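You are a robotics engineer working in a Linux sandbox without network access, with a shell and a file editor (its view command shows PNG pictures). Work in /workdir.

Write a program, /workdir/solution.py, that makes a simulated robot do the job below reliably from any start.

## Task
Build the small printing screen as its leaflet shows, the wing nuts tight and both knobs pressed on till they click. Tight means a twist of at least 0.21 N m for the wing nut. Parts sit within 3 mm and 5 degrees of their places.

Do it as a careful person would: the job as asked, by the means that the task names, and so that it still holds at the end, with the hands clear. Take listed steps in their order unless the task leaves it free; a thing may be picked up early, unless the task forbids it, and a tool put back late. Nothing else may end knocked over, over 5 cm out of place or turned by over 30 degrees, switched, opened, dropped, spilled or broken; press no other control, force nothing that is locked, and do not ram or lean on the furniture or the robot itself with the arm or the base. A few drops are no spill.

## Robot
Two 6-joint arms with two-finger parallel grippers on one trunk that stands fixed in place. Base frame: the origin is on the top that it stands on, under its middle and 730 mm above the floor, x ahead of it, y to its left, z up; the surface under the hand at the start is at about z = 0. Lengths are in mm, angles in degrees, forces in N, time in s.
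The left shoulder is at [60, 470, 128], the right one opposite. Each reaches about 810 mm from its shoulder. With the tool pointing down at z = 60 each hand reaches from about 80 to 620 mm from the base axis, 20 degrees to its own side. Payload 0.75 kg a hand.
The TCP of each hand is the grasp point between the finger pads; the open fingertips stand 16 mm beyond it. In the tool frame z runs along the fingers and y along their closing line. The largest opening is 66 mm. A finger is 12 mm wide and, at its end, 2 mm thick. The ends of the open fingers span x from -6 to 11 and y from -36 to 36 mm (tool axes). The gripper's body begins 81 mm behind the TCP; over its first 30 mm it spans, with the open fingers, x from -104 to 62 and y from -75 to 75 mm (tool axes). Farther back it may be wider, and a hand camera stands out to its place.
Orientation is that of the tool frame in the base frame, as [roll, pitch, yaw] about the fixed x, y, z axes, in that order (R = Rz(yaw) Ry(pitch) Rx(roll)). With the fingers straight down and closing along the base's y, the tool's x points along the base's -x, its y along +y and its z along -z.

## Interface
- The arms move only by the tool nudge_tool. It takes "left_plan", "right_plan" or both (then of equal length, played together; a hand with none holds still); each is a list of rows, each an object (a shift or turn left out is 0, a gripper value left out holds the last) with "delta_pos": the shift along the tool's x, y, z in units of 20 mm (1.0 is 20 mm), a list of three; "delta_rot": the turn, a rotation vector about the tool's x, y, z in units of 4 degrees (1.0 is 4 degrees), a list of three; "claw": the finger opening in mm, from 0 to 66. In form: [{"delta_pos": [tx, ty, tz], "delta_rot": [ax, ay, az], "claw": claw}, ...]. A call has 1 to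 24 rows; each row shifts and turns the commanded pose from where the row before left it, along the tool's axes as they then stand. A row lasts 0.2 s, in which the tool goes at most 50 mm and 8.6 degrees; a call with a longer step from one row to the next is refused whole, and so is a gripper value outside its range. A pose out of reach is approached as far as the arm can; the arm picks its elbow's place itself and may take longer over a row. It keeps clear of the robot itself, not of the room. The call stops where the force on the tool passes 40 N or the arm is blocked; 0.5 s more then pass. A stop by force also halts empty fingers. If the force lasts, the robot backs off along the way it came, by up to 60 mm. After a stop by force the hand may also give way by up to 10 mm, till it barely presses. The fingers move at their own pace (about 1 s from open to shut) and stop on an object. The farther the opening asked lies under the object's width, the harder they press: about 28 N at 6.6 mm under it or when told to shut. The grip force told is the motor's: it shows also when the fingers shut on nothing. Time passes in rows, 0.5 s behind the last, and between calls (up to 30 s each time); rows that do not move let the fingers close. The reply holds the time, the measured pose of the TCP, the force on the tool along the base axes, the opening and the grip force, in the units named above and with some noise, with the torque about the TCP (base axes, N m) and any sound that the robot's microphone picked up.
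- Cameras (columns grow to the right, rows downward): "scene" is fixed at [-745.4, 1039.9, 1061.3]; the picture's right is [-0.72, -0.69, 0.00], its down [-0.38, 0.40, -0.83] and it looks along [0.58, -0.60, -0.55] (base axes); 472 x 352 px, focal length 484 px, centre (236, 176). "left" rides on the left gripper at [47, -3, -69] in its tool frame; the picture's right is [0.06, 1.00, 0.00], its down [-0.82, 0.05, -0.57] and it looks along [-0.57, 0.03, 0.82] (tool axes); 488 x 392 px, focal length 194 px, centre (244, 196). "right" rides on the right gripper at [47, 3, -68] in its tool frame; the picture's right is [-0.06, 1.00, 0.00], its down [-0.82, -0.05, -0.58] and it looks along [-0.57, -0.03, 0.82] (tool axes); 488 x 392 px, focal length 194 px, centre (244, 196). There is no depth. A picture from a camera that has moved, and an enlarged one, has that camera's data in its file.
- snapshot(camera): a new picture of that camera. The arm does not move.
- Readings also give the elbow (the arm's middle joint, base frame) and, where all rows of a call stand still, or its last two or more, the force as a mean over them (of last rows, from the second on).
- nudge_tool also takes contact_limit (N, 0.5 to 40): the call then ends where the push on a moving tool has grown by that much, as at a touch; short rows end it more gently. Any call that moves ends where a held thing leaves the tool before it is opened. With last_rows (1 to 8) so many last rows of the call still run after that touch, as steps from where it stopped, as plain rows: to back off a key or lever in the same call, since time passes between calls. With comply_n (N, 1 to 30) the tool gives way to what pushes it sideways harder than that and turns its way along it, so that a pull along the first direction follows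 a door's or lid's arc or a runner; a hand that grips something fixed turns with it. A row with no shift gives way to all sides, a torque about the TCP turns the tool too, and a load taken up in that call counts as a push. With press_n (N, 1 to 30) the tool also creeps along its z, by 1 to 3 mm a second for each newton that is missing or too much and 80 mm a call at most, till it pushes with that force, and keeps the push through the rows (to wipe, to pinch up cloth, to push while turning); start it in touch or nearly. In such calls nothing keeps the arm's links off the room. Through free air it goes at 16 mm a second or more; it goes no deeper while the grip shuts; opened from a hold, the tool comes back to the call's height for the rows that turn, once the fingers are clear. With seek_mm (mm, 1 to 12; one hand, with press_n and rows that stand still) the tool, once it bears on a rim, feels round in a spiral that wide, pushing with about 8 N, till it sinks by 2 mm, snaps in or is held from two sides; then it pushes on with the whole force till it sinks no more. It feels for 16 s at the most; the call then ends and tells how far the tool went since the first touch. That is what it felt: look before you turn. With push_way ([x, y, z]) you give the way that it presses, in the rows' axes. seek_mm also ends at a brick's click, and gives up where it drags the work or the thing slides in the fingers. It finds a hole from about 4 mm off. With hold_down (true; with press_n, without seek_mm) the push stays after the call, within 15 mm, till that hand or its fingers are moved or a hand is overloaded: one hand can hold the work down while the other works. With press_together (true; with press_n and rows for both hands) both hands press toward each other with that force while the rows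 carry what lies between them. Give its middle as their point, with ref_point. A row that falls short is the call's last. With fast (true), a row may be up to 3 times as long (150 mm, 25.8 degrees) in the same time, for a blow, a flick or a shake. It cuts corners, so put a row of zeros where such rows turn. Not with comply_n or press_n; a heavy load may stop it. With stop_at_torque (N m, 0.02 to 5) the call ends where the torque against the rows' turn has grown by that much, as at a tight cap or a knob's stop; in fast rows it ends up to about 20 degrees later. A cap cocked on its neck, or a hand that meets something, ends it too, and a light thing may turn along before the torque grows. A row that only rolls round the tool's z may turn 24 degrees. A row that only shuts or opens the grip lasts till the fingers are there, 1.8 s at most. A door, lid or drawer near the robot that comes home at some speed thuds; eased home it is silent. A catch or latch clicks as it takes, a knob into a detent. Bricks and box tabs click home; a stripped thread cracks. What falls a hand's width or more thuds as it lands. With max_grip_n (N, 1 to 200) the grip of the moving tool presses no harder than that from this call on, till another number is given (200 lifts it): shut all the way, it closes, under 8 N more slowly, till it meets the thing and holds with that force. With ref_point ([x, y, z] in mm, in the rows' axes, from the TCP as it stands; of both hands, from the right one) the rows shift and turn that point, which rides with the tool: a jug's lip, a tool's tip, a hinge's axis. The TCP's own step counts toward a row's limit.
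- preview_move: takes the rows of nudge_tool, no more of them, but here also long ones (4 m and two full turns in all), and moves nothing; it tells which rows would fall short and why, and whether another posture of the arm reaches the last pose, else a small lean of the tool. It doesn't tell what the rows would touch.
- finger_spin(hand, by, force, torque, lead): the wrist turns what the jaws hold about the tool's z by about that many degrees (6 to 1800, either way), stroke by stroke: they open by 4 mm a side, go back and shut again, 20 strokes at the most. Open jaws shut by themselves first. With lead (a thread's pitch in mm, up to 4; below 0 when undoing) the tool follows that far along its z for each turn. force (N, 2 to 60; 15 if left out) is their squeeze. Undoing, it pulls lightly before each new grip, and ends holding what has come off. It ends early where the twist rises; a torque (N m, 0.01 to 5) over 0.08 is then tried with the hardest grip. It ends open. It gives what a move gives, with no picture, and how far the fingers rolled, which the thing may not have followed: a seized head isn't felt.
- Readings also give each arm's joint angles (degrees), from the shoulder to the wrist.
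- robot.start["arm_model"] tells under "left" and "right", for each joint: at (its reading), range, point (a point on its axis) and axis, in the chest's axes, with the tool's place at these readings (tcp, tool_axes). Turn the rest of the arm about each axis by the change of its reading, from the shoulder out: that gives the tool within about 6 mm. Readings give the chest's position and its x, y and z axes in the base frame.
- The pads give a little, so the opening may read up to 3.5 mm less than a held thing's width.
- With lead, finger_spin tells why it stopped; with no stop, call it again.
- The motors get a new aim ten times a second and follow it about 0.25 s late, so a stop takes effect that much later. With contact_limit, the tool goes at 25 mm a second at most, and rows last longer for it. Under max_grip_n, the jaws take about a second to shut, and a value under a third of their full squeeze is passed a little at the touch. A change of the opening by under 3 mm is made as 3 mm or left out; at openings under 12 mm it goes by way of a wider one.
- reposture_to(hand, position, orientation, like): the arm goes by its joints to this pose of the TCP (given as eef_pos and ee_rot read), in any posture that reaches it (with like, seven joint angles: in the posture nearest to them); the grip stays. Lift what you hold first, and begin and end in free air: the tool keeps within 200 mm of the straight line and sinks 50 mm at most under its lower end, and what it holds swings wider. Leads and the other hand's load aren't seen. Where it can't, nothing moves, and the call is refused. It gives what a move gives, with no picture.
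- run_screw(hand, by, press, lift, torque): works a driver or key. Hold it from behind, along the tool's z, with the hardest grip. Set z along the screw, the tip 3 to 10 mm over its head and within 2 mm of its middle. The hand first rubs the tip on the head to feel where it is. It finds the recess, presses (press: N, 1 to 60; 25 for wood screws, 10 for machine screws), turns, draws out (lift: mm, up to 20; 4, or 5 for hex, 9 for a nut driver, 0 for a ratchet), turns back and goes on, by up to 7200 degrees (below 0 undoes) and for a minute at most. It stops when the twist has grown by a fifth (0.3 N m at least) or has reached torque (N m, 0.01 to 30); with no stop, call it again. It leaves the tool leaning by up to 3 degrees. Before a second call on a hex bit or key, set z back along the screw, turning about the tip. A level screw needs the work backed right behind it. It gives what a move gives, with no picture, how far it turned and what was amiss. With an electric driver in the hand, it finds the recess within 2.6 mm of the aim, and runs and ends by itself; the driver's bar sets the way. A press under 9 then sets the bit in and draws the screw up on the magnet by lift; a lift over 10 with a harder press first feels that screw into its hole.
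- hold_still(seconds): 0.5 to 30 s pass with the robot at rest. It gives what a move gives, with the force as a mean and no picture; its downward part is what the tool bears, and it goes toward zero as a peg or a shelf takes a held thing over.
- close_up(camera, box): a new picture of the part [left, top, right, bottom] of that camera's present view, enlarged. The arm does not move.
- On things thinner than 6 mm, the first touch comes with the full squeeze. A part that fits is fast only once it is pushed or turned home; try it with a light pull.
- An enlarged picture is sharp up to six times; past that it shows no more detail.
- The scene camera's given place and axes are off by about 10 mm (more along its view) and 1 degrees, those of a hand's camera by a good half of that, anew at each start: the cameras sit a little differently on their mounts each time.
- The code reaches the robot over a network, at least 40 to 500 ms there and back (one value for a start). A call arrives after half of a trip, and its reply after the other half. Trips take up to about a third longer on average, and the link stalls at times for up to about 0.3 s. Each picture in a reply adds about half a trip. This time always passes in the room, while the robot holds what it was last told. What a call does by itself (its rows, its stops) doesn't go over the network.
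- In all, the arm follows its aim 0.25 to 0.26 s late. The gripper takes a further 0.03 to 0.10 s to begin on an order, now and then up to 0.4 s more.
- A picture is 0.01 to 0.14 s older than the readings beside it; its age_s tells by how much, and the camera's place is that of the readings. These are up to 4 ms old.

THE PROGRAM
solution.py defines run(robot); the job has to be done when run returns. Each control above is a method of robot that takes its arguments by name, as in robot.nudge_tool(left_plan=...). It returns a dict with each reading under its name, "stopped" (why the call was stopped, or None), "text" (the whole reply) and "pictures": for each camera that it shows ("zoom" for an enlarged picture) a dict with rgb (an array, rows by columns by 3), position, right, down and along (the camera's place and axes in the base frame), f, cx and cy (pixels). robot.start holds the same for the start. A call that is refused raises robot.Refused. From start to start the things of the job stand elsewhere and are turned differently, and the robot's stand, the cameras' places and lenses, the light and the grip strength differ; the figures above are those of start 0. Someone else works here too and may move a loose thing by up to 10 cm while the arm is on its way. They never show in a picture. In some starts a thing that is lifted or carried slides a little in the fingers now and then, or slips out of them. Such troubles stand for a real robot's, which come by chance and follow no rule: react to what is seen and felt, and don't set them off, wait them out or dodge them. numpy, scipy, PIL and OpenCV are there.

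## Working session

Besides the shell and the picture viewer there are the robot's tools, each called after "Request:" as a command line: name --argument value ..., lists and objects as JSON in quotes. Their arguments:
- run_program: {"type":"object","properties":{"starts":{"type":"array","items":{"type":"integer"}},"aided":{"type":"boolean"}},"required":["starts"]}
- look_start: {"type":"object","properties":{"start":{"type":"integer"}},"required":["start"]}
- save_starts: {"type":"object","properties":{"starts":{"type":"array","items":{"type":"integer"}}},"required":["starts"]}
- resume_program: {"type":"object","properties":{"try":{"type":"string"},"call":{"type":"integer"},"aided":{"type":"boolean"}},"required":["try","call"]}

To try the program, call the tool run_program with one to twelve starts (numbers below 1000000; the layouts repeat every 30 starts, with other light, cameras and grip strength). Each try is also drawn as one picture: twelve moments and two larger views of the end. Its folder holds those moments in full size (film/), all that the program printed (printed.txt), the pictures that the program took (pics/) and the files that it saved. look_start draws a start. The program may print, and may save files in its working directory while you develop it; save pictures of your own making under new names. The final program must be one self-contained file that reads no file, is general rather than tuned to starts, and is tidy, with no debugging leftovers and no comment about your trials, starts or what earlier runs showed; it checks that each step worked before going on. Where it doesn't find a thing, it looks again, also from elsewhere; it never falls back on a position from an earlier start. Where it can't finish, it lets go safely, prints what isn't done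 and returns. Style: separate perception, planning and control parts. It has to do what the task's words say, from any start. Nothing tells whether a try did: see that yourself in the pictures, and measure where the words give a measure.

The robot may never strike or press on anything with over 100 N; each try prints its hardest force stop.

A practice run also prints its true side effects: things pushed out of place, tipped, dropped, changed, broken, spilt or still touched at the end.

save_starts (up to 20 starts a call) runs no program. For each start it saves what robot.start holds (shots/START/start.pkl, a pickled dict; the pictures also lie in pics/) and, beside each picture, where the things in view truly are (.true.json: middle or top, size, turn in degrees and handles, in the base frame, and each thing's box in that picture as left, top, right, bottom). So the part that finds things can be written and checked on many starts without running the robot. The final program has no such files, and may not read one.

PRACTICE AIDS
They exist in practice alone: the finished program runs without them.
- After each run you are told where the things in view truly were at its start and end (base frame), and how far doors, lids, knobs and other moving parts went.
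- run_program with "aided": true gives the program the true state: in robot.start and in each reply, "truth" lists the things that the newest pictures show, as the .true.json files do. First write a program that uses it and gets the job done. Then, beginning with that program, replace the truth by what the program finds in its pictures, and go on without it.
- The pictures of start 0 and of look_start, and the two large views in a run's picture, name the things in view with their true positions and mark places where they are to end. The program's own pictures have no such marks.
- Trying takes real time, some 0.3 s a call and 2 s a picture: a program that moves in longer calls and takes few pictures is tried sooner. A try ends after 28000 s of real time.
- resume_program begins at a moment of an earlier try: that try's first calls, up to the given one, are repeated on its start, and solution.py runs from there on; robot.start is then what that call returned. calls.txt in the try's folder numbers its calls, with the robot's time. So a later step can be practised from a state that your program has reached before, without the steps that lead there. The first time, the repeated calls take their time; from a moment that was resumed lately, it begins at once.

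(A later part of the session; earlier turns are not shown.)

```bash
cd /workdir; cat src/i_skills.py | sed -n 330,580p
```

```text
        return fit

    def seat_bar(self, goal):
        """Lets a bar slide down its studs, pushed outward so that the laps' shoulders clear each other.

        Where an end catches, the bar is lifted a little and pushed away from that end as well.
        """
        arm, kind, scene = self.arm, self.part.kind, self.scene
        push = outward = unit((goal - scene.panel)[:3, 3] * (1, 1, 0))
        if kind is LONG_BAR:
            self.slide_to(shift(z=14) @ goal)
        height = self.heights_over(goal).mean()
        lifted = shift(z=4 if kind is LONG_BAR and height < 16.5 else max(height, 11.5)) @ goal
        for attempt in range(4):
            self.slide_to(shift(*4.5 * push) @ lifted)
            arm.set_grip(self.width + 16)
            caught = self.hanging_bar(goal)
            if caught.quality < 0.6:
                raise Missed(f"a {kind.name} can't be made out on its studs")
            dragged = shift(*(caught.pose - goal)[:2, 3])
            scene.move_panel(dragged @ scene.panel)
            goal = dragged @ goal
            ends = (apply(caught.pose, pin_places(kind)) - apply(goal, pin_places(kind)))[:, 2]
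            if ends.max() < 3.5:
                return True
            way = np.sign(ends[1] - ends[0]) if abs(ends[1] - ends[0]) > 4 else (-1) ** attempt
            push, lifted = outward + way * goal[:3, 0], shift(z=3.5) @ caught.pose
            self.slide_to(shift(z=-1) @ caught.pose)
            arm.set_grip(0)
            self.held = squared(kind, inverse(arm.tool) @ caught.pose)
            self.slide_to(lifted)
        return False

    def click_in(self, went_too_far):
        """Pushes harder and harder till a click is heard; tells whether one was."""
        arm = self.arm
        for force in range(4, 33, 4):
            if "snap" in arm.sounds or went_too_far() or arm.push > 32:
                break
            arm.dip(1.5, force)
        note('pushed', force, arm.sounds, arm.reply[self.side + "_contact_force"])
        arm.relax()
        return "snap" in arm.sounds

    def hangs_on_thread(self, goal):
        """Whether the washer has stayed close under the held wing nut as that was lifted."""
        arm = self.arm
        self.check_hold()
        picture = arm.look_closely(around(arm.tool @ self.held, NUT, 12) - 3 * UP)
        self.measure_hold([picture])
        nut = arm.tool @ self.held
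        starts = [levelled(T, z) for T in (goal, nut) for z in (goal[2, 3] - WASHER_HEIGHT, nut[2, 3] - 6)]
        washer = best_fit([picture], WASHER.model, starts, (1, 1, 0.01, 1, 1, 2), (3, 2, 1.2, 0.7, 0.4), [(NUT.model, nut, 0.5)])
        keep('lift', picture, (NUT.model, nut), (WASHER.model, washer.pose))
        note('lifted', pose_error(nut, goal)[:3], 'washer', washer.quality, (nut - washer.pose)[:3, 3], arm.push)
        apart = nut[:3, 3] - washer.pose[:3, 3]
        return apart[2] < 9.5 and norm(apart[:2]) < 3.5 if washer.quality > 0.45 else arm.push < -5.5

    def start_nut(self, goal):
        """Turns the held wing nut on the stud's tip, and tries with a light pull whether it has caught."""
        arm = self.arm
        middle, half = arm.slack(arm.q)
        arm.send([arm.q + middle + (0, half[1] / 2, 0, 0, 0, 0)])
        angle = min(120 - arm.q[5], 240)
        if arm.roll(angle, 15):
            raise Missed("a wing nut did not go on its thread")
        down = arm.tool
        for lift in (7, 10):
            arm.line(shift(z=lift) @ arm.tool)
            if self.hangs_on_thread(goal):
                arm.line(down)
                return True
        if arm.roll(-angle):
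            raise Blocked("the hand can't turn back")
        return False

    def bring_home(self, goal):
        """Takes the held part from its pins' tips as far down as it goes in the grip; tells at which pins it went."""
        part = self.part
        if part.kind is NUT:
            return np.array([self.start_nut(goal)])
        depths = self.depths_on_pins(goal)
        entered = (depths > (2 if part.kind in BARS else 1.5)) & (tilt_of(self.arm.tool @ self.held) < 10)
        if part.kind in BARS:
            return entered & self.seat_bar(goal) if entered.all() else (depths > 2) & (depths > depths.min() + 2.5)
        if entered.all() and part.kind is KNOB:
            self.arm.sounds = ""
            self.slide_to(shift(z=2) @ goal)
            part.fast = self.click_in(lambda: self.heights_over(goal)[0] < -4)
        return entered

    def find_pins(self, seat):
        """Dips the held part here and there round its measured pins till it goes on them."""
        arm, kind, search = self.arm, self.part.kind, PinSearch(self.part.kind)
        lever = np.radians(pin_places(kind)[0, 0]) or 1.0
        for _ in range(MOST_DIPS):
            measured, offset = self.aim(seat), search.best_offset()
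            if kind is NUT and (tilt_of(self.held) < 173 or norm(self.held[:2, 3]) > 3.3):
                raise Missed("a wing nut sits askew in the fingers")
            axes = rot_z(yaw_of(measured if kind in BARS else arm.tool))
            goal = shift(*axes[:, :2] @ offset[:2]) @ measured @ pose(rot_z(offset[2] / lever))
            self.set_on_pins(goal)
            landed = pose_error(arm.tool @ self.held, measured)
            landed = np.r_[landed[:3] @ axes[:, :2], landed[5] * lever * (kind in BARS)]
            note('offset', offset, 'landed', landed)
            went_in = self.bring_home(goal)
            if went_in.all():
                return
            search.learn((offset + landed) / 2, went_in)
            arm.line(arm.above(arm.tool, max(kind.drop + 8 - self.heights_over(goal).min(), 0)))
        raise Missed(f"a {kind.name} did not go on")

    def mount(self, index, seat):
        """Puts the held part on the seat with this index; `seat` is its goal in the panel's frame."""
        part = self.part
        self.find_pins(seat)
        self.arm.relax()
        self.release()
        part.seat = index
        self.rise()
        if not self.sits_right(part):
            part.seat, part.fast, part.seen_closely = None, False, False
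            raise Missed(f"a {part.kind.name} does not sit right")
        part.fast |= part.kind in (*BARS, WASHER)

    def sits_right(self, part):
        """Looks whether a part is on its seat; a wing nut may still be high on its thread."""
        kind, scene = part.kind, self.scene
        scene.snap_to_seat(part)
        self.measure_panel([self.arm.look()])
        seen = self.check_pose(part, 0.35) and scene.is_at_seat(part, part.seat)
        note('sits', seen, pose_error(part.pose, scene.seat_pose(kind, part.seat)))
        scene.snap_to_seat(part)
        return seen

    # ---- making fast ----

    def press_on(self, tool):
        """Brings the shut fingertips down on something whose place is tied to the panel."""
        arm, on_panel = self.arm, inverse(self.scene.panel) @ tool
        self.travel(arm.above(tool, 50), 44)
        self.measure_panel([arm.look()])
        tool = self.scene.panel @ on_panel
        arm.set_grip(0)
        arm.come_down(tool, 1.8, 12, 1)
        note('press on', pose_error(tool, arm.tool))

    def keep_pressing(self):
        if self.arm.push < 0.6 * STEADYING_FORCE:
            self.arm.dip(1, STEADYING_FORCE)
            note('helper', self.arm.push)

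    def press_knob(self, knob, tool):
        """Presses a knob home from above."""
        self.arm.sounds = ""
        self.press_on(tool)
        clicked = self.click_in(lambda: self.arm.tool[2, 3] < tool[2, 3] - 6)
        self.rise(90)
        self.arm.set_grip(44)
        knob.fast = True
        if not (self.sits_right(knob) or clicked):
            knob.seat, knob.fast = None, False
            raise Missed("a knob did not click home")

    def over_nut(self, nut, across, height, wrist):
        """The upright tool over a nut, turned by `across` to its wings, with the wrist as near this angle as may be."""
        tools = [tool_pose(nut.pose[:3, 3] + (0, 0, height), yaw_of(nut.pose) + across + flip) for flip in (0, 180)]
        return min(tools, key=lambda tool: abs(solve_joints(self.side, tool)[5] - wrist))

    def find_nut(self, nut, tool):
        """Turns the open hand to a pose's heading and measures the nut from there; the panel creeps along with it."""
        arm = self.arm
        turn = solve_joints(self.side, tool)[5] - solve_joints(self.side, arm.tool)[5]
        if abs(turn) > 3 and arm.roll(turn):
            raise Blocked("the hand can't turn back")
        before = nut.pose
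        if not self.check_pose(nut, 0.45):
            raise Missed("a wing nut is not on its stud")
        found = levelled(nut.pose)
        self.scene.move_panel(shift(*(found - before)[:2, 3]) @ self.scene.panel)
        nut.pose = found

    def close_in(self, tool, across):
        """Brings the open fingers round a nut, unless they are there already."""
        arm = self.arm
        miss = pose_error(tool, arm.tool)
        if abs(miss[5]) > 4 and arm.roll(-miss[5]):
            raise Blocked("the hand can't turn to a wing nut")
        if norm(miss[:2]) > across or abs(miss[2]) > 1.5 or norm(miss[3:5]) > 2:
            arm.come_down(tool, 0.7 * across, min(-miss[2], 22))

    def turn_with(self, nut, action):
        """Does something with the fingers shut on a nut, and keeps track of how far that has turned."""
        arm = self.arm
        arm.set_grip(0)
        before = arm.q[5]
        result = action()
        angle = arm.q[5] - before
        nut.pose = shift(z=-angle / 360) @ nut.pose @ pose(rot_z(-angle))
        note('turned', angle, arm.gap, arm.torque, arm.reply[self.side + "_contact_force"])
        if arm.in_step:
            arm.relax()
        arm.set_grip(44)
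        if not arm.in_step:
            arm.sync()
        return result

    def spin_nut(self, nut):
        """Half a turn by the wings' tips; tells whether the nut met resistance."""
        arm = self.arm
        self.find_nut(nut, self.over_nut(nut, 90, NUT_GRIP_HEIGHT, -65))
        tool = self.over_nut(nut, 90, NUT_GRIP_HEIGHT, arm.q[5])
        self.close_in(tool, 1.4)
        note('spin', pose_error(tool, arm.tool), 'height', nut.pose[2, 3] - self.scene.seat_pose(NUT, nut.seat)[2, 3])
        return bool(self.turn_with(nut, lambda: arm.roll(min(180, 155 - arm.q[5]), 10, stop_at_torque=0.12)))

    def twist_nut(self, nut):
        """Up to a sixth of a turn by the boss, till the twist is well over the least; returns the twist read."""
        arm = self.arm
        self.find_nut(nut, self.over_nut(nut, -15, NUT_GRIP_HEIGHT, -40))
        tool = self.over_nut(nut, -15, NUT_GRIP_HEIGHT, arm.q[5]) @ shift(x=-3.2)
        self.close_in(tool, 1.0)

        def twist_harder():
            unloaded, turned_by, twists = arm.torque, 0, [0.0]
            while turned_by < 66 and min(twists[-2:]) < TWIST_WANTED and twists[-1] < TWIST_WANTED + 0.08:
                step = 6 if twists[-1] < 0.2 else 3 if twists[-1] < TWIST_WANTED else 1
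                turned_by += step
                if arm.roll(step):
                    break
                twists.append(arm.torque)
            note('twist', arm.gap, unloaded, twists)
            return max(twists)
        return self.turn_with(nut, twist_harder)

    def screw_down(self, nut, steady_frame):
        """Runs a started nut down and tightens it; `steady_frame` is called before each turn."""
        resisting = False
        for _ in range(26):
            steady_frame()
            if not resisting:
                resisting = self.spin_nut(nut)
                continue
            twist_read = self.twist_nut(nut)
            if twist_read >= TWIST_WANTED:
                nut.fast = True
                return
            resisting = twist_read > 0.16
        raise Missed("a wing nut does not get tight")
```

```bash
cd /workdir; cat src/g_grips.py; cat src/a_geometry.py
```

```text
# ======================================================================================
# Planning: how to take a part
# ======================================================================================

CARRY_HEIGHT = 62.0
LEANS = (0, 12, -12, 22, -22, 32, -32, 40)
ALL_ROUND = range(0, 360, 30)
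PAD_OUTLINE = np.array([(-15.6, 0, -24.7), (-1.2, 0, 15.3), (8.6, 0, 15.6), (16.2, 0, -24.4)])
HAND_SKIN = np.array([(x, y, z) for x in np.linspace(-104, 62, 8) for y in np.linspace(-75, 75, 7) for z in (-81, -112)]
                     + [(x, y, z) for x, z in ((65, -70), (88, -78)) for y in (-22, 0, 22)], float)


@functools.lru_cache(maxsize=64)
def finger_skin(opening):
    """Points on the fingers' inner and outer edges, the tips' first."""
    points = []
    for back in (0, 6, 12, 18, 26, 36, 50):
        for x in (-1.2 - 0.36 * back, PAD_MIDDLE, 8.6 + 0.19 * back):
            points += [(x, way * (opening / 2 + y), FINGERTIP - back) for way in (1, -1) for y in (0, 1.6 + 0.47 * back)]
    return np.array(points)


def fingertips(opening):
    return finger_skin(opening)[:12]


def pinch(point, yaw, lean, low):
    """The tool's pose with its lowest corner at height `low` and the point midway across the pads."""
    outline = apply(tool_pose((0, 0, 0), 0, lean), PAD_OUTLINE)
    k = outline[:, 2].argmin()
    height = outline[k, 2] + max(point[2] - low, 2.0)
    across = [np.interp(height, edge[:, 2], edge[:, 0]) for edge in (outline[k:], outline[k::-1])]
    return tool_pose((point[0], point[1], low) - rot_z(yaw) @ (np.mean(across), 0, outline[k, 2]), yaw, lean)


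def turned_about(point, R):
    return pose(R, point - R @ point)


class Grip:
    """A way to take a part: the part's pose in the tool's frame, its width there, and the opening before.

    A grip that is `only_to_shift` is not good enough for mounting, and in a `rough` one the part turns as
    the fingers shut. With `touch` the tips go down to the floor.
    """

    def __init__(self, held, width, cost, only_to_shift=False, touch=False, spare=12, rough=False):
        self.held, self.width, self.opening, self.cost = held, width, width + spare, cost
        self.only_to_shift, self.touch, self.rough = only_to_shift, touch, rough

    def holds(self, gap):
        """Whether the shut fingers' gap is that of the part in this grip."""
        if self.only_to_shift:
            return 1 < gap < self.opening - 4
        return self.width - 7 < gap < self.width + 2.5

    def tool_for(self, T):
        return T @ inverse(self.held)


def squared(kind, held):
    """A part's pose in the tool's frame once the pads have centred it and, if it has flats, squared it up."""
    middle = apply(held, BAR_MIDDLE if kind in BARS else kind.middle)
    if kind in BARS:
        face = max((held[:3, 1], held[:3, 2]), key=lambda axis: abs(axis[1]))
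        held = turned_about(middle, rot_of(np.degrees(np.cross(face * np.sign(face[1]), (0, 1, 0))))) @ held
    return shift(y=-middle[1]) @ held


def lean_cost(lean):
    """Leaning is worse where it lowers the camera, whose view then grazes the work."""
    return 0.7 * lean if lean > 0 else -0.3 * lean


def bar_grips(T, floor):
    """By two opposite faces; a bar that is propped on its peg takes a hand banked to match."""
    face, width = (T[:3, 1], 28) if abs(T[2, 2]) > 0.8 else (T[:3, 2], 20)
    slant, grips = np.degrees(np.arctan(face[2] / (face @ unit(np.cross(UP, T[:3, 0]))))), []
    leans, banks = (LEANS, (-24, -14, 14, 24)) if abs(slant) < 22 else ((), (slant, 0.75 * slant, 0.5 * slant))
    for flip, offset in itertools.product((0, 180), (0, 20, -20, 40, -40, 60, -60)):
        point = apply(T, BAR_MIDDLE + (offset, 0, 0))
        low = max(point[2] - 6.5, floor + 3.5)
        for lean in leans:
            tool = pinch(point, yaw_of(T) + flip, lean, low)
            grips.append(Grip(inverse(tool) @ T, width, lean_cost(lean) + 0.008 * offset ** 2, abs(offset) > 40))
        for bank in banks:
            askew = abs(bank - slant)
            tool = turned_about(point, rot_of(bank * T[:3, 0])) @ pinch(point, yaw_of(T) + flip, 0, low)
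            tool = shift(z=low - 2 - apply(tool, fingertips(width + 15))[:, 2].min()) @ tool
            grips.append(Grip(inverse(tool) @ T, width + 3 + 3 * (askew > 15), 40 + askew + 0.008 * offset ** 2, True))
    return grips


def wing_grips(T, floor):
    """A nut by the tips of its wings; upright, also on the wrist's axis, to be turned.

    A wing that is down on the floor takes a hand banked halfway to match, with its fingers' ends nearly flat.
    """
    tips, upright, grips = apply(T, WING_TIPS), tilt_of(T) < 20, []
    point = np.r_[tips.mean(0)[:2], tips[:, 2].min()]
    low = max(point[2] - (9.5 if upright else 6), floor - 0.5)
    bank = 0.5 * np.degrees(np.arcsin(T[2, 0])) * (abs(T[2, 0]) > 0.15 and not upright)
    banking = turned_about(tips[tips[:, 2].argmin()], rot_of(bank * unit(np.cross(T[:3, 0], UP))))
    for flip, lean in itertools.product((90, -90), LEANS):
        spins = upright and lean == 0
        tool = banking @ pinch(point, yaw_of(T) + flip, lean, low) @ shift(x=2.5 * spins)
        tool = shift(z=max(low - apply(tool, fingertips(40))[:, 2].min(), 0) * bool(bank)) @ tool
        cost = 0.3 * abs(lean) + 4 * max(abs(lean) - 12, 0) * (low < floor)
        grips.append(Grip(inverse(tool) @ T, 33, cost, not spins, low < floor, 7 if bank else 12))
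    return grips


def nut_grips(T, floor):
    """By its wings, or failing that by its boss; lying, above the wings, between which a finger would stick."""
    boss, lying = apply(T, (0, 0, 4)), abs(T[2, 2]) < 0.7
    grips = wing_grips(T, floor)
    for flip, lean in itertools.product((0, 180), LEANS):
        tool = pinch(boss, yaw_of(T) + flip, lean, boss[2] + 3 if lying else floor + 2)
        grips.append(Grip(inverse(tool) @ T, 9 if lying else 14, 40 + 20 * lying + 0.3 * abs(lean), True, spare=22))
    return grips


def knob_grips(T, floor):
    """By its head. Its tilt shows only where the camera sees its foot, which it doesn't from straight above."""
    head, grips = apply(T, (0, 0, 23)), []
    yaws = ALL_ROUND if abs(T[2, 2]) > 0.8 else heading(T[:3, 2]) + np.array([0, 180])
    for yaw, lean in itertools.product(yaws, LEANS):
        tool = pinch(head, yaw, lean, max(head[2] - 9, floor + 2))
        grips.append(Grip(inverse(tool) @ T, 28, 0.6 * abs(lean), lean < -15))
    return grips


def washer_grips(T, floor, rest):
    """By its rim: across the rail that it lies on, or, where it is tilted, at the ends of its level diameter."""
    middle, both_ways = apply(T, WASHER.middle), np.array([0, 180])
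    if tilt_of(T) > 14:
        yaws, low, touch = heading(T[:3, 2]) + both_ways, max(middle[2] - 5, floor), False
    elif floor == RAIL_TOP and T[2, 3] > RAIL_TOP - 4:
        yaws, low, touch = yaw_of(rest) + both_ways, T[2, 3] - 1.4, False
    else:
        yaws, low, touch = ALL_ROUND, T[2, 3] - 0.5, True
    return [Grip(inverse(pinch(middle, yaw, lean, low)) @ T, 22, lean_cost(lean), touch=touch)
            for yaw, lean in itertools.product(yaws, LEANS)]


def rough_grips(part, floor):
    """From any side, for a small part that lies where it can't be taken squarely."""
    grips = []
    for yaw, lean, aside in itertools.product(range(0, 360, 20), LEANS + (-42, 50), (0, 3.5, -3.5)):
        held = inverse(shift(*aside * rot_z(yaw)[:, 0]) @ pinch(part.middle, yaw, lean, floor + 2)) @ part.pose
        width = 2 * np.abs(apply(held, part.kind.model.a)[:, 1]).max() + 6 * (part.kind is KNOB)
        grips.append(Grip(held, round(width), 80 + 0.3 * abs(lean) + 5 * abs(aside), True, spare=9, rough=True))
    return grips


def grips_of(part, floor, rest=None):
    """All the square ways to take a part as it rests now."""
    if part.kind is WASHER:
        return washer_grips(part.pose, floor, rest)
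    return {NUT: nut_grips, KNOB: knob_grips}.get(part.kind, bar_grips)(part.pose, floor)


def strain(room, side, tool, rise=CARRY_HEIGHT):
    """How awkward it is to come down to a pose from `rise` above it; infinite where that can't be done."""
    q = room.posture(side, tool, 3)
    if q is None or not room.reachable(side, shift(z=rise) @ tool, 3):
        return np.inf
    return 0.2 * max(60 - q[2], 0) + 0.03 * abs(q[5]) + 0.03 * abs(q[3]) + 0.08 * max(32 - q[4], 0) ** 2


def crowding(room, tool, opening, blocks):
    """A cost for fingers or hand that come near other things; infinite where they would touch."""
    hand, fingers = apply(tool, HAND_SKIN), apply(tool, finger_skin(opening))
    gap = min(gap_to_blocks(fingers, blocks), gap_to_blocks(hand[hand[:, 2] < 70], blocks) - 3, from_feet(fingers) - 79)
    return np.inf if gap < 1 else 2.0 * max(7 - gap, 0) + 25 * room.over_clutter(hand)


def viewing_pose(room, side, p, height):
    """The cost and the tool's pose for the easiest look down on a point with the hand's camera."""
    options = []
    for turn, lean in itertools.product((0, 45, -45, 90, -90, 135, -135, 180), (0, 15, -15, 30, 42)):
        tool = tool_pose(p, bearing(side, p) + turn, lean)
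        tool = tool @ shift(-12, 0, (height - p[2]) / tool[2, 2])
        options.append((strain(room, side, tool, 15) + 0.3 * abs(lean) + 0.02 * abs(turn), tool))
    return min(options, key=lambda option: option[0])
"""Builds the small printing screen: bars, washers, wing nuts and knobs go on the stencil panel.

Parts of this file, in order: geometry, part models, perception, planning, control, the job.
Lengths are in mm, angles in degrees, poses are 4x4 matrices in the base frame.
"""
import copy
import functools
import itertools

import cv2
import numpy as np
from scipy.ndimage import gaussian_filter
from scipy.optimize import least_squares
from scipy.spatial import ConvexHull
from scipy.spatial.transform import Rotation

# ======================================================================================
# Geometry and arm kinematics
# ======================================================================================

UP = np.array([0.0, 0.0, 1.0])


def rot_x(a):
    c, s = np.cos(np.radians(a)), np.sin(np.radians(a))
    return np.array([[1, 0, 0], [0, c, -s], [0, s, c]])


def rot_y(a):
    c, s = np.cos(np.radians(a)), np.sin(np.radians(a))
    return np.array([[c, 0, s], [0, 1, 0], [-s, 0, c]])


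def rot_z(a):
    c, s = np.cos(np.radians(a)), np.sin(np.radians(a))
    return np.array([[c, -s, 0], [s, c, 0], [0, 0, 1]])


def rot_of(vector):
    return Rotation.from_rotvec(np.array(vector, float), degrees=True).as_matrix()


def vector_of(R):
    return Rotation.from_matrix(R).as_rotvec(degrees=True)


def pose(R=None, p=(0, 0, 0)):
    T = np.eye(4)
    if R is not None:
        T[:3, :3] = R
    T[:3, 3] = p
    return T


def shift(x=0.0, y=0.0, z=0.0):
    return pose(None, (x, y, z))


def flat_pose(x, y, yaw, z=0.0):
    return pose(rot_z(yaw), (x, y, z))


def twist(v):
    """The pose of a rotation vector and a shift."""
    return pose(rot_of(v[:3]), v[3:6])


def inverse(T):
    return pose(T[:3, :3].T, -T[:3, :3].T @ T[:3, 3])


def apply(T, X):
    return np.asarray(X, float) @ T[:3, :3].T + T[:3, 3]


def blend(A, B, t):
    R = A[:3, :3] @ rot_of(t * vector_of(A[:3, :3].T @ B[:3, :3]))
    return pose(R, A[:3, 3] + t * (B[:3, 3] - A[:3, 3]))


def pose_error(goal, T):
    """The shift and the turn (base axes) that lead from T to the goal."""
    return np.r_[goal[:3, 3] - T[:3, 3], vector_of(goal[:3, :3] @ T[:3, :3].T)]


def heading(v):
    return float(np.degrees(np.arctan2(v[1], v[0])))


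def yaw_of(T):
    return heading(T[:3, 0])


def levelled(T, z=None):
    return flat_pose(T[0, 3], T[1, 3], yaw_of(T), T[2, 3] if z is None else z)


def tilt_of(T):
    return float(np.degrees(np.arccos(np.clip(T[2, 2], -1, 1))))


def wrap(a, period=360.0):
    return (a + period / 2) % period - period / 2


def norm(v):
    return float(np.linalg.norm(v))


def unit(v):
    return v / (np.linalg.norm(v, axis=-1, keepdims=True) + 1e-12)


def tool_pose(p, yaw, lean=0.0):
    """Fingers down, camera looking toward `yaw`; a positive lean lowers the camera's side."""
    return pose(rot_z(yaw) @ rot_y(180.0 - lean), p)


SHOULDER = {"left": np.array([60.0, 470.0, 128.0]), "right": np.array([60.0, -470.0, 128.0])}
UPPER_ARM, ELBOW_OFFSET, FOREARM, HAND = 305.85, 11.227, 300.0, 199.8
JOINT_LOW = np.array([-170.0, -98.0, 24.0, -170.0, 7.0, -171.0])
JOINT_HIGH = np.array([170.0, 66.0, 170.0, 170.0, 122.0, 171.0])
JOINT_SIGN = {"left": np.array([-1, 1, 1, -1, 1, -1]), "right": np.ones(6)}


def chain(side, q):
    """The tool's pose, and a point and the axis of each joint."""
    base = rot_z(q[0])
    shoulder = SHOULDER[side]
    elbow = shoulder + base @ rot_y(q[1] + ELBOW_OFFSET)[:, 2] * UPPER_ARM
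    fore = base @ rot_y(q[1] + q[2])
    wrist = elbow + fore[:, 2] * FOREARM
    bent = fore @ rot_z(q[3]) @ rot_y(q[4])
    points = np.array([shoulder, shoulder, elbow, wrist, wrist, wrist])
    axes = np.array([base[:, 2], base[:, 1], base[:, 1], fore[:, 2], bent[:, 1], bent[:, 2]])
    return pose(bent @ rot_z(q[5]), wrist + bent[:, 2] * HAND), points, axes


def forward(side, q):
    return chain(side, q)[0]


def solve_joints(side, T):
    """The elbow-up joint angles for a tool pose, or None beyond the arm's length."""
    w = T[:3, 3] - T[:3, 2] * HAND - SHOULDER[side]
    cosine = (w @ w - UPPER_ARM ** 2 - FOREARM ** 2) / (2 * UPPER_ARM * FOREARM)
    if abs(cosine) > 1:
        return None
    bend = np.arccos(cosine)
    upper = np.arctan2(np.hypot(w[0], w[1]), w[2]) - np.arctan2(
        FOREARM * np.sin(bend), UPPER_ARM + FOREARM * cosine)
    q = [heading(w), np.degrees(upper) - ELBOW_OFFSET, np.degrees(bend) + ELBOW_OFFSET]
    M = (rot_z(q[0]) @ rot_y(q[1] + q[2])).T @ T[:3, :3]
    return np.array(q + [heading(M[:, 2]), tilt_of(M), heading((-M[2, 0], M[2, 1]))])


def within_limits(q, margin=0.0):
    return q is not None and bool(np.all(q > JOINT_LOW + margin) and np.all(q < JOINT_HIGH - margin))


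def jacobian(side, q):
    """Shift (mm) and turn (degrees) of the tool for each degree of each joint."""
    T, points, axes = chain(side, q)
    return np.vstack([np.radians(np.cross(axes, T[:3, 3] - points)).T, axes.T])


def gravity_load(side, q):
    """About the torque (N m) that the arm's weight puts on each joint."""
    T, points, axes = chain(side, q)
    masses = ((0.3 * points[1] + 0.7 * points[2], 0.8, 2), ((points[2] + points[3]) / 2, 0.85, 3),
              (points[3] + 85 * T[:3, 2], 0.8, 6))
    load = np.zeros(6)
    for centre, mass, joints in masses:
        arm = centre - points[:joints]
        load[:joints] += 9.81e-3 * mass * (arm[:, 0] * axes[:joints, 1] - arm[:, 1] * axes[:joints, 0])
    return load
```

```bash
cd /workdir; cat dev/t_probe.py; cat dev/t23.py; cat dev/t20.py; ls runs | tail -30; cat dev/wrap.py
```

```text
def run(robot):
    import pickle
    rng=np.random.default_rng(1); out=[]
    for side in ('right',):
        start=read_pose(robot.start,side)
        mid=from_shoulder(side,10,300,150)
        turn=Rotation.from_matrix(mid[:3,:3]).as_euler('xyz',degrees=True)
        robot.reposture_to(hand=side,position=mid[:3,3].tolist(),orientation=turn.tolist())
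        robot.nudge_tool(right_plan=[{'claw':30},{}])
        room=Room(); room.wall=-2000
        while len(out)<1500:
            az=rng.uniform(-50,85); T=from_shoulder(side,az,rng.uniform(115,175),rng.choice([12,17,25,45]),rng.uniform(-165,165),0)
            T=turned_about(T[:3,3],rot_of(rng.uniform(0,65)*rot_z(az+rng.normal(0,55))[:,1]))@T
            if apply(T,Room.HAND)[:,2].min()<2: continue
            q=solve_joints(side,T)
            if not within_limits(q,1): continue
            q0=solve_joints(side,mid); rows=[]; last=mid
            for t in np.linspace(0,1,7)[1:]:
                P=forward(side,q0+t*(q-q0)); st=inverse(last)@P; last=P
                rows.append({'delta_pos':(st[:3,3]/20).tolist(),'delta_rot':(vector_of(st[:3,:3])/4).tolist()})
            try: txt=robot.preview_move(**{side+'_plan':rows})['text']
            except robot.Refused as e: txt='REF '+str(e)
            out.append((side,T,q,txt))
    pickle.dump(out,open('probe.pkl','wb'))
from rp import *
import sys
np.set_printoptions(precision=1,suppress=True,linewidth=200)
for run in sys.argv[1:]:
    C=calls(run); k=0
    for n,c in C.items():
        t=c[2].get('text','')
        if 'would fall short' in t or 'out of reach' in t:
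            side='left' if 'left_plan' in c[1] else 'right'
            prev=C[max(m for m in C if m<n and side+'_eef_pos' in C[m][2])][2]
            print(run,n,c[0],side,len(c[1][side+'_plan']),prev[side+'_eef_pos'],prev[side+'_joint angles'],'|',' '.join(l for l in t.split('\n') if not l.startswith(('left_','right_','chest','clock')))[:420]); k+=1
            if k>=3: break
from dv import *
import pickle
from scipy.optimize import minimize
np.set_printoptions(precision=1,suppress=True,linewidth=200)
D=[(*d,g) for r,g in (('048',66),('049',66),('050',30)) for d in pickle.load(open(f'/workdir/runs/{r}_start0/probe.pkl','rb'))]
room=Room(); room.wall=-2000
D=[d for d in D if d[2][0]>-60 and room.clearance('right',d[2])>0]
b=np.array(["robot's body" in d[3] for d in D]); sgn=np.where(b,1.,-1.)
def pts(g): return np.array([(x,w*(g/2+y),z) for x,y,z in ((4,1,15),(14,22,-40),(-22,22,-40)) for w in (1,-1)]+[tuple(p) for p in Room.HAND]+[(0,0,-150)])
C=np.array([apply(d[1],pts(d[4]))-SHOULDER['right']*(1,1,0) for d in D]); C[...,1]=np.abs(C[...,1])
grp=np.array([0,0,1,1,1,1]+[2]*8+[3]*4+[4])
def clear(p): return (np.linalg.norm(np.maximum(C-p[:3],0),axis=-1)-p[3:][grp]).min(1)
p=np.array([30,22,60,80,80,60,60,100.])
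for s in (5,2,1):
    p=minimize(lambda p:np.logaddexp(0,sgn*clear(p)/s).sum(),p,method='Nelder-Mead',options=dict(maxiter=2500)).x
c=clear(p); print(p,len(b),((c<0)!=b).sum(),np.sort(c[b])[-25:],np.sort(c[~b])[:25])
053_start14
053_start2
053_start4
053_start6
053_start9
054_start9
055_start9
056_start15
056_start16
056_start18
056_start19
056_start20
056_start21
056_start22
056_start23
057_start19
058_start19
059_start19
060_start19
061_start19
062_start19
063_start19
064_start19
064_start21
064_start22
064_start23
064_start24
064_start26
064_start27
064_start28
import pickle as _pk, traceback as _tb, io as _io, base64 as _b64, zlib as _zl
class _Proxy:
    def __init__(s,r): s._r=r; s.start=r.start; s.Refused=r.Refused; s.log=[]; s.f=open('replies.txt','w'); s.n=globals().get('CALL0',0); s.truth={}; s.clock=0
    def __getattr__(s,name):
        fn=getattr(s._r,name)
        def call(**kw):
            try: r=fn(**kw)
            except s._r.Refused as e:
                s.n+=1; s.f.write(f"{s.n} {name} REFUSED {e}\n"); raise
            s.n+=1; s.log.append((name,kw,{k:v for k,v in r.items() if k!='pictures'})); s.clock=r.get('clock') or getattr(s,'clock',0)
            if name not in('snapshot','close_up','preview_move'):
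                keep=[l for l in r['text'].split('\n') if not any(l.startswith(p) for p in ('left_','right_','chest','clock'))]
                side='left' if 'left_plan' in kw or kw.get('hand')=='left' else 'right'
                s.f.write(f"{s.n} {name[:5]} {side[0]} t={r.get('clock')} n={len(kw.get(side+'_plan',[]))} { {k:v for k,v in kw.items() if 'plan' not in k and k not in ('like','hand')} or ''} p={r.get(side+'_eef_pos')} F={r.get(side+'_contact_force')} M={r.get(side+'_moment')} gap={r.get(side+'_finger_gap')} {r.get(side+'_finger_force')} {[l[:300] for l in keep if 'allow a turn' not in l and not l.startswith('truth')] or ''}\n"); s.f.flush()
            return r
        return call
class _P(_pk.Pickler):
    def persistent_id(s,o):
        if isinstance(o,_Proxy): return 'robot'
        if isinstance(o,Kind): return 'kind:'+o.name
        if isinstance(o,type) and globals().get(o.__name__) is o and o.__module__==Kind.__module__: return 'class:'+o.__name__
class _U(_pk.Unpickler):
    def persistent_load(s,k):
        if k=='robot': return globals().get('PROXY')
        if k.startswith('kind:'): return [x for x in LEAFLET_ORDER if x.name==k[5:]][0]
        return globals()[k[6:]]
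def _plain(o):
    if isinstance(o,_Proxy): return ('@robot',)
    if isinstance(o,Kind): return ('@kind',o.name)
    if id(o) in _memo: return ('@ref',id(o))
    if type(o).__name__ in globals() and hasattr(o,'__dict__') and not isinstance(o,np.ndarray):
        _memo.add(id(o)); return ('@obj',type(o).__name__,id(o),{k:_plain(v) for k,v in o.__dict__.items()})
    if isinstance(o,dict): return {k:_plain(v) for k,v in o.items() if k not in('truth','text','arm_model')}
    if isinstance(o,list): return [_plain(v) for v in o]
    if isinstance(o,tuple) and any(hasattr(v,'__dict__') and not isinstance(v,np.ndarray) for v in o): return ('@tuple',[_plain(v) for v in o])
    if isinstance(o,np.ndarray) and o.size>50000 and o.dtype==np.float32: return np.round(o).astype(np.int16)
    return o
def _build(o):
    if isinstance(o,tuple) and o and isinstance(o[0],str):
        if o[0]=='@robot': return globals().get('PROXY')
        if o[0]=='@kind': return [x for x in LEAFLET_ORDER if x.name==o[1]][0]
        if o[0]=='@tuple': return tuple(_build(v) for v in o[1])
        if o[0]=='@ref': return _objs[o[1]]
        if o[0]=='@obj':
            x=object.__new__(globals()[o[1]]); _objs[o[2]]=x; x.__dict__.update({k:_build(v) for k,v in o[3].items()}); return x
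    if isinstance(o,dict): return {k:_build(v) for k,v in o.items()}
    if isinstance(o,list): return [_build(v) for v in o]
    return o
_objs={}
def checkpoint(job,name=''):
    globals()['_memo']=set()
    try: open(f'ck_{PROXY.n:04d}_{name}.bin','wb').write(_zl.compress(_pk.dumps(_plain(job))))
    except Exception as e: note('CKFAIL',repr(e)[:100])
def restored(data=None):
    return _build(_pk.loads(_zl.decompress(data or _b64.b64decode(STATE))))
def note(*a):
    np.set_printoptions(precision=1,suppress=True,linewidth=200)
    PROXY.f.write('# '+' '.join(str(round(float(x),2)) if isinstance(x,(float,np.floating)) else str(x) for x in a)+'\n'); PROXY.f.flush()
def keep(name,picture,*items):
    img=(255*(picture.rgb[...,::-1]/255.)**.8).astype(np.uint8)
    for j,(m,T) in enumerate(items):
        X,al,w=edge_samples(picture,m,T,(),150)
        for p in picture.project(apply(T,X)): cv2.circle(img,tuple(int(round((v-.5)*16)) for v in p),12,[(0,0,255),(255,0,255),(0,255,255),(255,80,0)][j%4],-1,cv2.LINE_AA,4)
    cv2.putText(img,f'{PROXY.n} {name}',(3,14),0,.5,(0,255,255)); cv2.imwrite(f'k_{PROXY.n:04d}_{name}.jpg',img)
    _pk.dump((picture.camera,picture.tool if hasattr(picture,'tool') else None,[T for m,T in items]),open(f'k_{PROXY.n:04d}_{name}.pkl','wb'))
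_run=globals().get('run')
def run(robot):
    P=_Proxy(robot); globals()['PROXY']=P
    try: _run(P)
    except Exception: print(_tb.format_exc()[-700:]); P.f.write(_tb.format_exc())
    finally: _pk.dump(P.log,open('calls.pkl','wb'))
```

```bash
cd /workdir/dev; python3 t23.py 064_start26 064_start27 064_start24 | cut -c1-640; cat rp.py | head -40
```

```text
064_start26 921 preview_move right 12 [414.7, -309.9, 81.1] [26.2, 12.5, 0.0, 102.7, -4.0, 66.5, 2.3] | right hand would fall short: row 11, 12 (row 11: the arm would meet the robot's body; short by 7.0 mm and 1.0 degrees; no clear posture reaches the last pose from here; it does with the tool turned by [-25.0, -3.0, 16.0] degrees about the base axes)
064_start26 998 preview_move right 10 [216.1, -363.0, 116.3] [27.9, -23.4, 0.0, 135.7, 6.4, 75.1, -4.8] | right hand would fall short: row 7, 8, 9 (row 7: the arm would meet the robot's body; short by 9.0 mm and 7.0 degrees; no clear posture reaches the last pose from here)
064_start26 1077 preview_move right 7 [199.7, -365.8, 104.6] [28.6, -25.0, 0.0, 139.5, 7.3, 73.7, 17.0] | right hand would fall short: row 4, 5, 6 (row 4: the arm would meet the robot's body; short by 9.0 mm and 7.0 degrees; no clear posture reaches the last pose from here)
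064_start27 197 nudge_tool left 5 [111.3, 129.6, 62.8] [76.7, 9.1, 0.0, 112.0, 9.1, 65.0, 160.1] | left hand out of reach, approached as far as the arm can: row 1 (row 1: the arm would meet the robot's body; short by 6.0 mm and 1.0 degrees) left joints allow a turn about the tool's z of: [210.0, -10.0]
064_start27 200 preview_move left 9 [107.2, 134.0, 62.8] [76.8, 9.3, 0.0, 112.1, 9.6, 66.4, 160.0] | left hand would fall short: row 3, 7 (row 3: the arm would meet the robot's body; short by 6.0 mm and 0.0 degrees; no clear posture reaches the last pose from here; it does with the tool turned by [-15.0, 0.0, 2.0] degrees about the base axes)
064_start27 202 preview_move left 9 [107.5, 133.7, 63.8] [76.8, 9.2, 0.0, 111.9, 9.6, 66.6, 160.0] | left hand would fall short: row 3, 5, 7 (row 3: the arm would meet the robot's body; short by 5.0 mm and 0.0 degrees; no clear posture reaches the last pose from here; it does with the tool turned by [-15.0, 0.0, 2.0] degrees about the base axes)
064_start24 856 preview_move left 18 [393.7, 368.7, 78.5] [19.4, 4.2, 0.0, 114.8, -4.9, 59.7, -22.9] | left hand would fall short: row 18 (row 18: the arm would meet the robot's body; short by 4.0 mm and 1.0 degrees; no clear posture reaches the last pose from here; it does with the tool turned by [3.0, 15.0, 0.0] degrees about the base axes)
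from dv import *
import sol, functools, os
exec(open('/workdir/dev/wrap.py').read().split('def checkpoint')[0]+'''
def restored(data): return _build(_pk.loads(_zl.decompress(data)))''',sol.__dict__)
def folder(run): return sorted(glob.glob(f'/workdir/runs/{run}*'))[0]
@functools.lru_cache(None)
def calls(run):
    L=pickle.load(open(folder(run)+'/calls.pkl','rb')); out={}; n=None
    refused=[int(l.split()[0]) for l in open(folder(run)+'/replies.txt') if 'REFUSED' in l[:40]]
    first=[l.split() for l in open(folder(run)+'/replies.txt') if l[0].isdigit()][0]
    n=int(first[0])-1-[k for k,c in enumerate(L) if c[0] not in('snapshot','close_up','preview_move')][0]
    for c in L:
        n+=1
        while n in refused: n+=1
        out[n]=c
    return out
def job_at(run,n):
    cks=sorted(glob.glob(folder(run)+'/ck_*.bin')); ok=[c for c in cks if int(c.split('ck_')[1][:4])<=n]
    return sol.restored(open((ok or cks[:1])[-1],'rb').read())
def pic(run,n,job=None):
    job=job or job_at(run,n); C=calls(run); name,kw,_=C[n]; side=kw['camera']; arm=job.hands[side].arm
    k=max(m for m in C if m<n and side+'_finger_gap' in C[m][2]); arm.take(C[k][2])
    fs=sorted((f for f in glob.glob(folder(run)+'/pics/*.png') if not os.path.basename(f).startswith('000_')),key=lambda f:int(os.path.basename(f).split('_')[0]))
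    ns=[m for m in C if C[m][0] in('snapshot','close_up')]; f=fs[ns.index(n)-len(ns)]
    return arm.picture_of(load(f))
def kept(run,n,name): return pickle.load(open(folder(run)+f'/k_{n:04d}_{name}.pkl','rb'))
def kept_list(run,name): return sorted(int(f.split('/k_')[1][:4]) for f in glob.glob(folder(run)+f'/k_*_{name}.pkl'))
```

```bash
cd /workdir; cp -r src /tmp/src_bak11; cat > dev/t_probe2.py <<'EOF'
def run(robot):
    import pickle, re
    rng=np.random.default_rng(2); out=[]; side='right'
    mid=from_shoulder(side,35,330,150)
    lp=from_shoulder('left',14,320,230)
    for s,P in (('left',lp),(side,mid)):
        turn=Rotation.from_matrix(P[:3,:3]).as_euler('xyz',degrees=True)
        robot.reposture_to(hand=s,position=P[:3,3].tolist(),orientation=turn.tolist())
    robot.nudge_tool(right_plan=[{'claw':44},{}])
    q0=solve_joints(side,mid)
    while len(out)<1600:
        tilt=rng.choice([0,12,22,32,42])*rng.uniform(.8,1.2); z=rng.choice([12,20,45,60,80,110])
        if len(out)%2:
            p=np.array([215,rng.uniform(-380,40),z]); way=np.array([-1.,0,0]); az=bearing(side,p); n=9
        else:
            az=rng.uniform(-45,85); p=from_shoulder(side,az,235,z)[:3,3]; way=-rot_z(az)[:,0]; n=7
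        T=tool_pose(p,az+rng.uniform(-170,170))
        T=turned_about(p,rot_of(tilt*rot_z(rng.uniform(0,360))[:,1]))@T
        if apply(T,Room.HAND)[:,2].min()<2: continue
        Ts=[shift(*way*n*k)@T for k in range(20)]
        qs=[solve_joints(side,P) for P in Ts]
        ok=[within_limits(q,1) for q in qs]+[False]
        m=ok.index(False)
        if m<8 or np.abs(np.diff(qs[:m],axis=0)).max()>30: continue
        poses=[forward(side,q0+t*(qs[0]-q0)) for t in (.2,.4,.6,.8)]+Ts[:m]
        rows=[]; last=mid
        for P in poses:
            st=inverse(last)@P; last=P
            rows.append({'delta_pos':(st[:3,3]/20).tolist(),'delta_rot':(vector_of(st[:3,:3])/4).tolist()})
        try: txt=robot.preview_move(**{side+'_plan':rows})['text']
        except robot.Refused as e: txt='REF '+str(e)
        out.append((side,poses,txt))
    pickle.dump(out,open('probe.pkl','wb'))
EOF
python3 dev/build.py dev/t_probe2.py && tail -3 solution.py
```

```text
        except robot.Refused as e: txt='REF '+str(e)
        out.append((side,poses,txt))
    pickle.dump(out,open('probe.pkl','wb'))
```

Request:
run_program --starts '[0]'

```text
start 0: the program ran to its end; ended at 146 s after 1603 calls; force stops 0; side effects: none; picture: runs/065_start0/film.png
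truly, at the start (base frame, mm): stencil panel middle [302.0, 39.0, 15.0], turned -86.0 degrees; long frame bar middle [410.0, 227.0, 10.0], turned 0.0 degrees; short frame bar middle [203.0, -177.0, 16.0], turned 25.0 degrees; long frame bar middle [355.0, 299.0, 10.0], turned 2.0 degrees; short frame bar middle [498.0, -103.0, 16.0], turned 93.0 degrees; washer middle [257.0, 419.0, 18.0], turned -126.0 degrees; washer middle [349.0, 426.0, 18.0], turned -126.0 degrees; washer middle [314.0, 378.0, 18.0], turned -126.0 degrees; lifting knob middle [287.0, -350.0, 15.0], turned 67.0 degrees; lifting knob middle [447.0, -238.0, 15.0], turned -149.0 degrees; wing nut middle [398.0, -145.0, 7.0], turned 154.0 degrees; wing nut middle [415.0, -447.0, 7.0], turned 91.0 degrees; wing nut middle [341.0, -263.0, 7.0], turned -162.0 degrees; washer rest middle [303.0, 422.0, 9.0], turned -126.0 degrees; screen leaflet middle [661.0, 40.0, 133.0], turned -88.0 degrees; can middle [450.0, 568.0, 68.0], turned -90.0 degrees
truly, at the end (base frame, mm): stencil panel middle [302.0, 39.0, 15.0], turned -86.0 degrees; long frame bar middle [410.0, 227.0, 10.0], turned 0.0 degrees; short frame bar middle [203.0, -177.0, 16.0], turned 25.0 degrees; long frame bar middle [355.0, 299.0, 10.0], turned 2.0 degrees; short frame bar middle [498.0, -103.0, 16.0], turned 93.0 degrees; washer middle [257.0, 419.0, 18.0], turned -126.0 degrees; washer middle [349.0, 426.0, 18.0], turned -126.0 degrees; washer middle [314.0, 378.0, 18.0], turned -126.0 degrees; lifting knob middle [287.0, -350.0, 15.0], turned 67.0 degrees; lifting knob middle [447.0, -238.0, 15.0], turned -149.0 degrees; wing nut middle [398.0, -145.0, 7.0], turned 154.0 degrees; wing nut middle [415.0, -447.0, 7.0],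 turned 91.0 degrees; wing nut middle [341.0, -263.0, 7.0], turned -162.0 degrees; washer rest middle [303.0, 422.0, 9.0], turned -126.0 degrees; can middle [450.0, 568.0, 68.0], turned -90.0 degrees; calico middle [298.0, 623.0, 1.0], its own corners [[214.0, 711.0, 1.0], [209.0, 544.0, 1.0], [376.0, 537.0, 1.0], [382.0, 704.0, 1.0]], 100% lying open
```

```bash
cd /workdir/dev; python3 build.py lib 2>/dev/null || (cd ..; python3 dev/build.py lib); cat > t24.py <<'EOF'
from dv import *
import pickle,re,collections
np.set_printoptions(precision=1,suppress=True,linewidth=200)
D=pickle.load(open('/workdir/runs/065_start0/probe.pkl','rb'))
room=Room(); room.wall=-2000; room.leaflet=(0,0,5000)
print(collections.Counter(re.sub(r'[\d.]+','',(re.search(r'row \d+: ([^;]*);',t) or [0,t[:40]])[1]) for _,_,t in D))
S=[]
for i,(side,poses,t) in enumerate(D):
    m=re.search(r'row (\d+): ([^;]*); short by ([\d.]+) mm and ([\d.]+)',t)
    k=int(m[1])-1 if m else len(poses)
    if m and 'body' not in m[2]: continue
    if k<5: continue
    for j in range(max(4,k-3),k): S.append((i%2,poses[j],0,0))
    if m: S.append((i%2,poses[k],1,float(m[3])))
pickle.dump(S,open('/tmp/S.pkl','wb'))
for g in (0,1):
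    c=np.array([room.clearance('right',solve_joints('right',s[1]),fingertips(44)) for s in S if s[0]==g]); b=np.array([s[2] for s in S if s[0]==g])>0
    print(g,len(b),b.sum(),'hit clear pct',np.percentile(c[b],[1,10,50,75,90,99,100]),'free',np.percentile(c[~b],[0,1,10,50]))
print(np.percentile([s[3] for s in S if s[2]],[0,10,50,90,100]))
EOF
python3 t24.py
```

```text
Counter({"the arm would meet the robot's body": 1434, 'every row is in reach': 166})
0 2814 639 hit clear pct [-21.4  -7.9   4.   12.6  19.   38.8  43.9] free [-101.9  -48.9   -7.2   14. ]
1 2715 644 hit clear pct [-31.7 -14.2  -8.4  -5.9   8.2  24.1  39.9] free [-27.9 -19.3  -4.7   4.4]
[ 3.  4.  7. 10. 12.]
```

```bash
cd /workdir/dev; cat > t25.py <<'EOF'
from dv import *
import pickle,re,collections
from scipy.optimize import least_squares
np.set_printoptions(precision=0,suppress=True,linewidth=200)
D=pickle.load(open('/workdir/runs/065_start0/probe.pkl','rb'))
B=[];F=[]
for i,(side,poses,t) in enumerate(D):
    m=re.search(r'row (\d+): ([^;]*); short by ([\d.]+) mm and ([\d.]+)',t)
    k=int(m[1])-1 if m else len(poses)
    if k<5: continue
    if m:
        way=unit(poses[5][:3,3]-poses[4][:3,3]); P=shift(*-way*float(m[3]))@poses[k]
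        B.append((i%2,P,solve_joints('right',P),float(m[4])))
    else: F.append((i%2,poses[-1],solve_joints('right',poses[-1])))
pickle.dump((B,F),open('/tmp/B.pkl','wb'))
print(np.percentile([b[3] for b in B],[50,90,99,100]))
img=np.full((900,1300,3),255,np.uint8)
for g,P,q,a in B:
    if g==1:
        d=-P[0,:3]; y=P[1,3]
        col=cv2.applyColorMap(np.uint8([[np.clip((-y+40)/420*255,0,255)]]),cv2.COLORMAP_JET)[0,0].tolist()
        cv2.circle(img,(int(650+heading(d)*3.4),int(880-P[0,3]*4)),4,col,-1)
for x in range(0,220,20): cv2.putText(img,str(x),(0,880-x*4),0,.5,(0,0,0))
for a in range(-180,181,45): cv2.putText(img,str(a),(int(650+a*3.4),895),0,.5,(0,0,0))
cv2.imwrite('/workdir/pics/m.png',img)
EOF
python3 t25.py
```

```text
[0. 0. 0. 3.]
```

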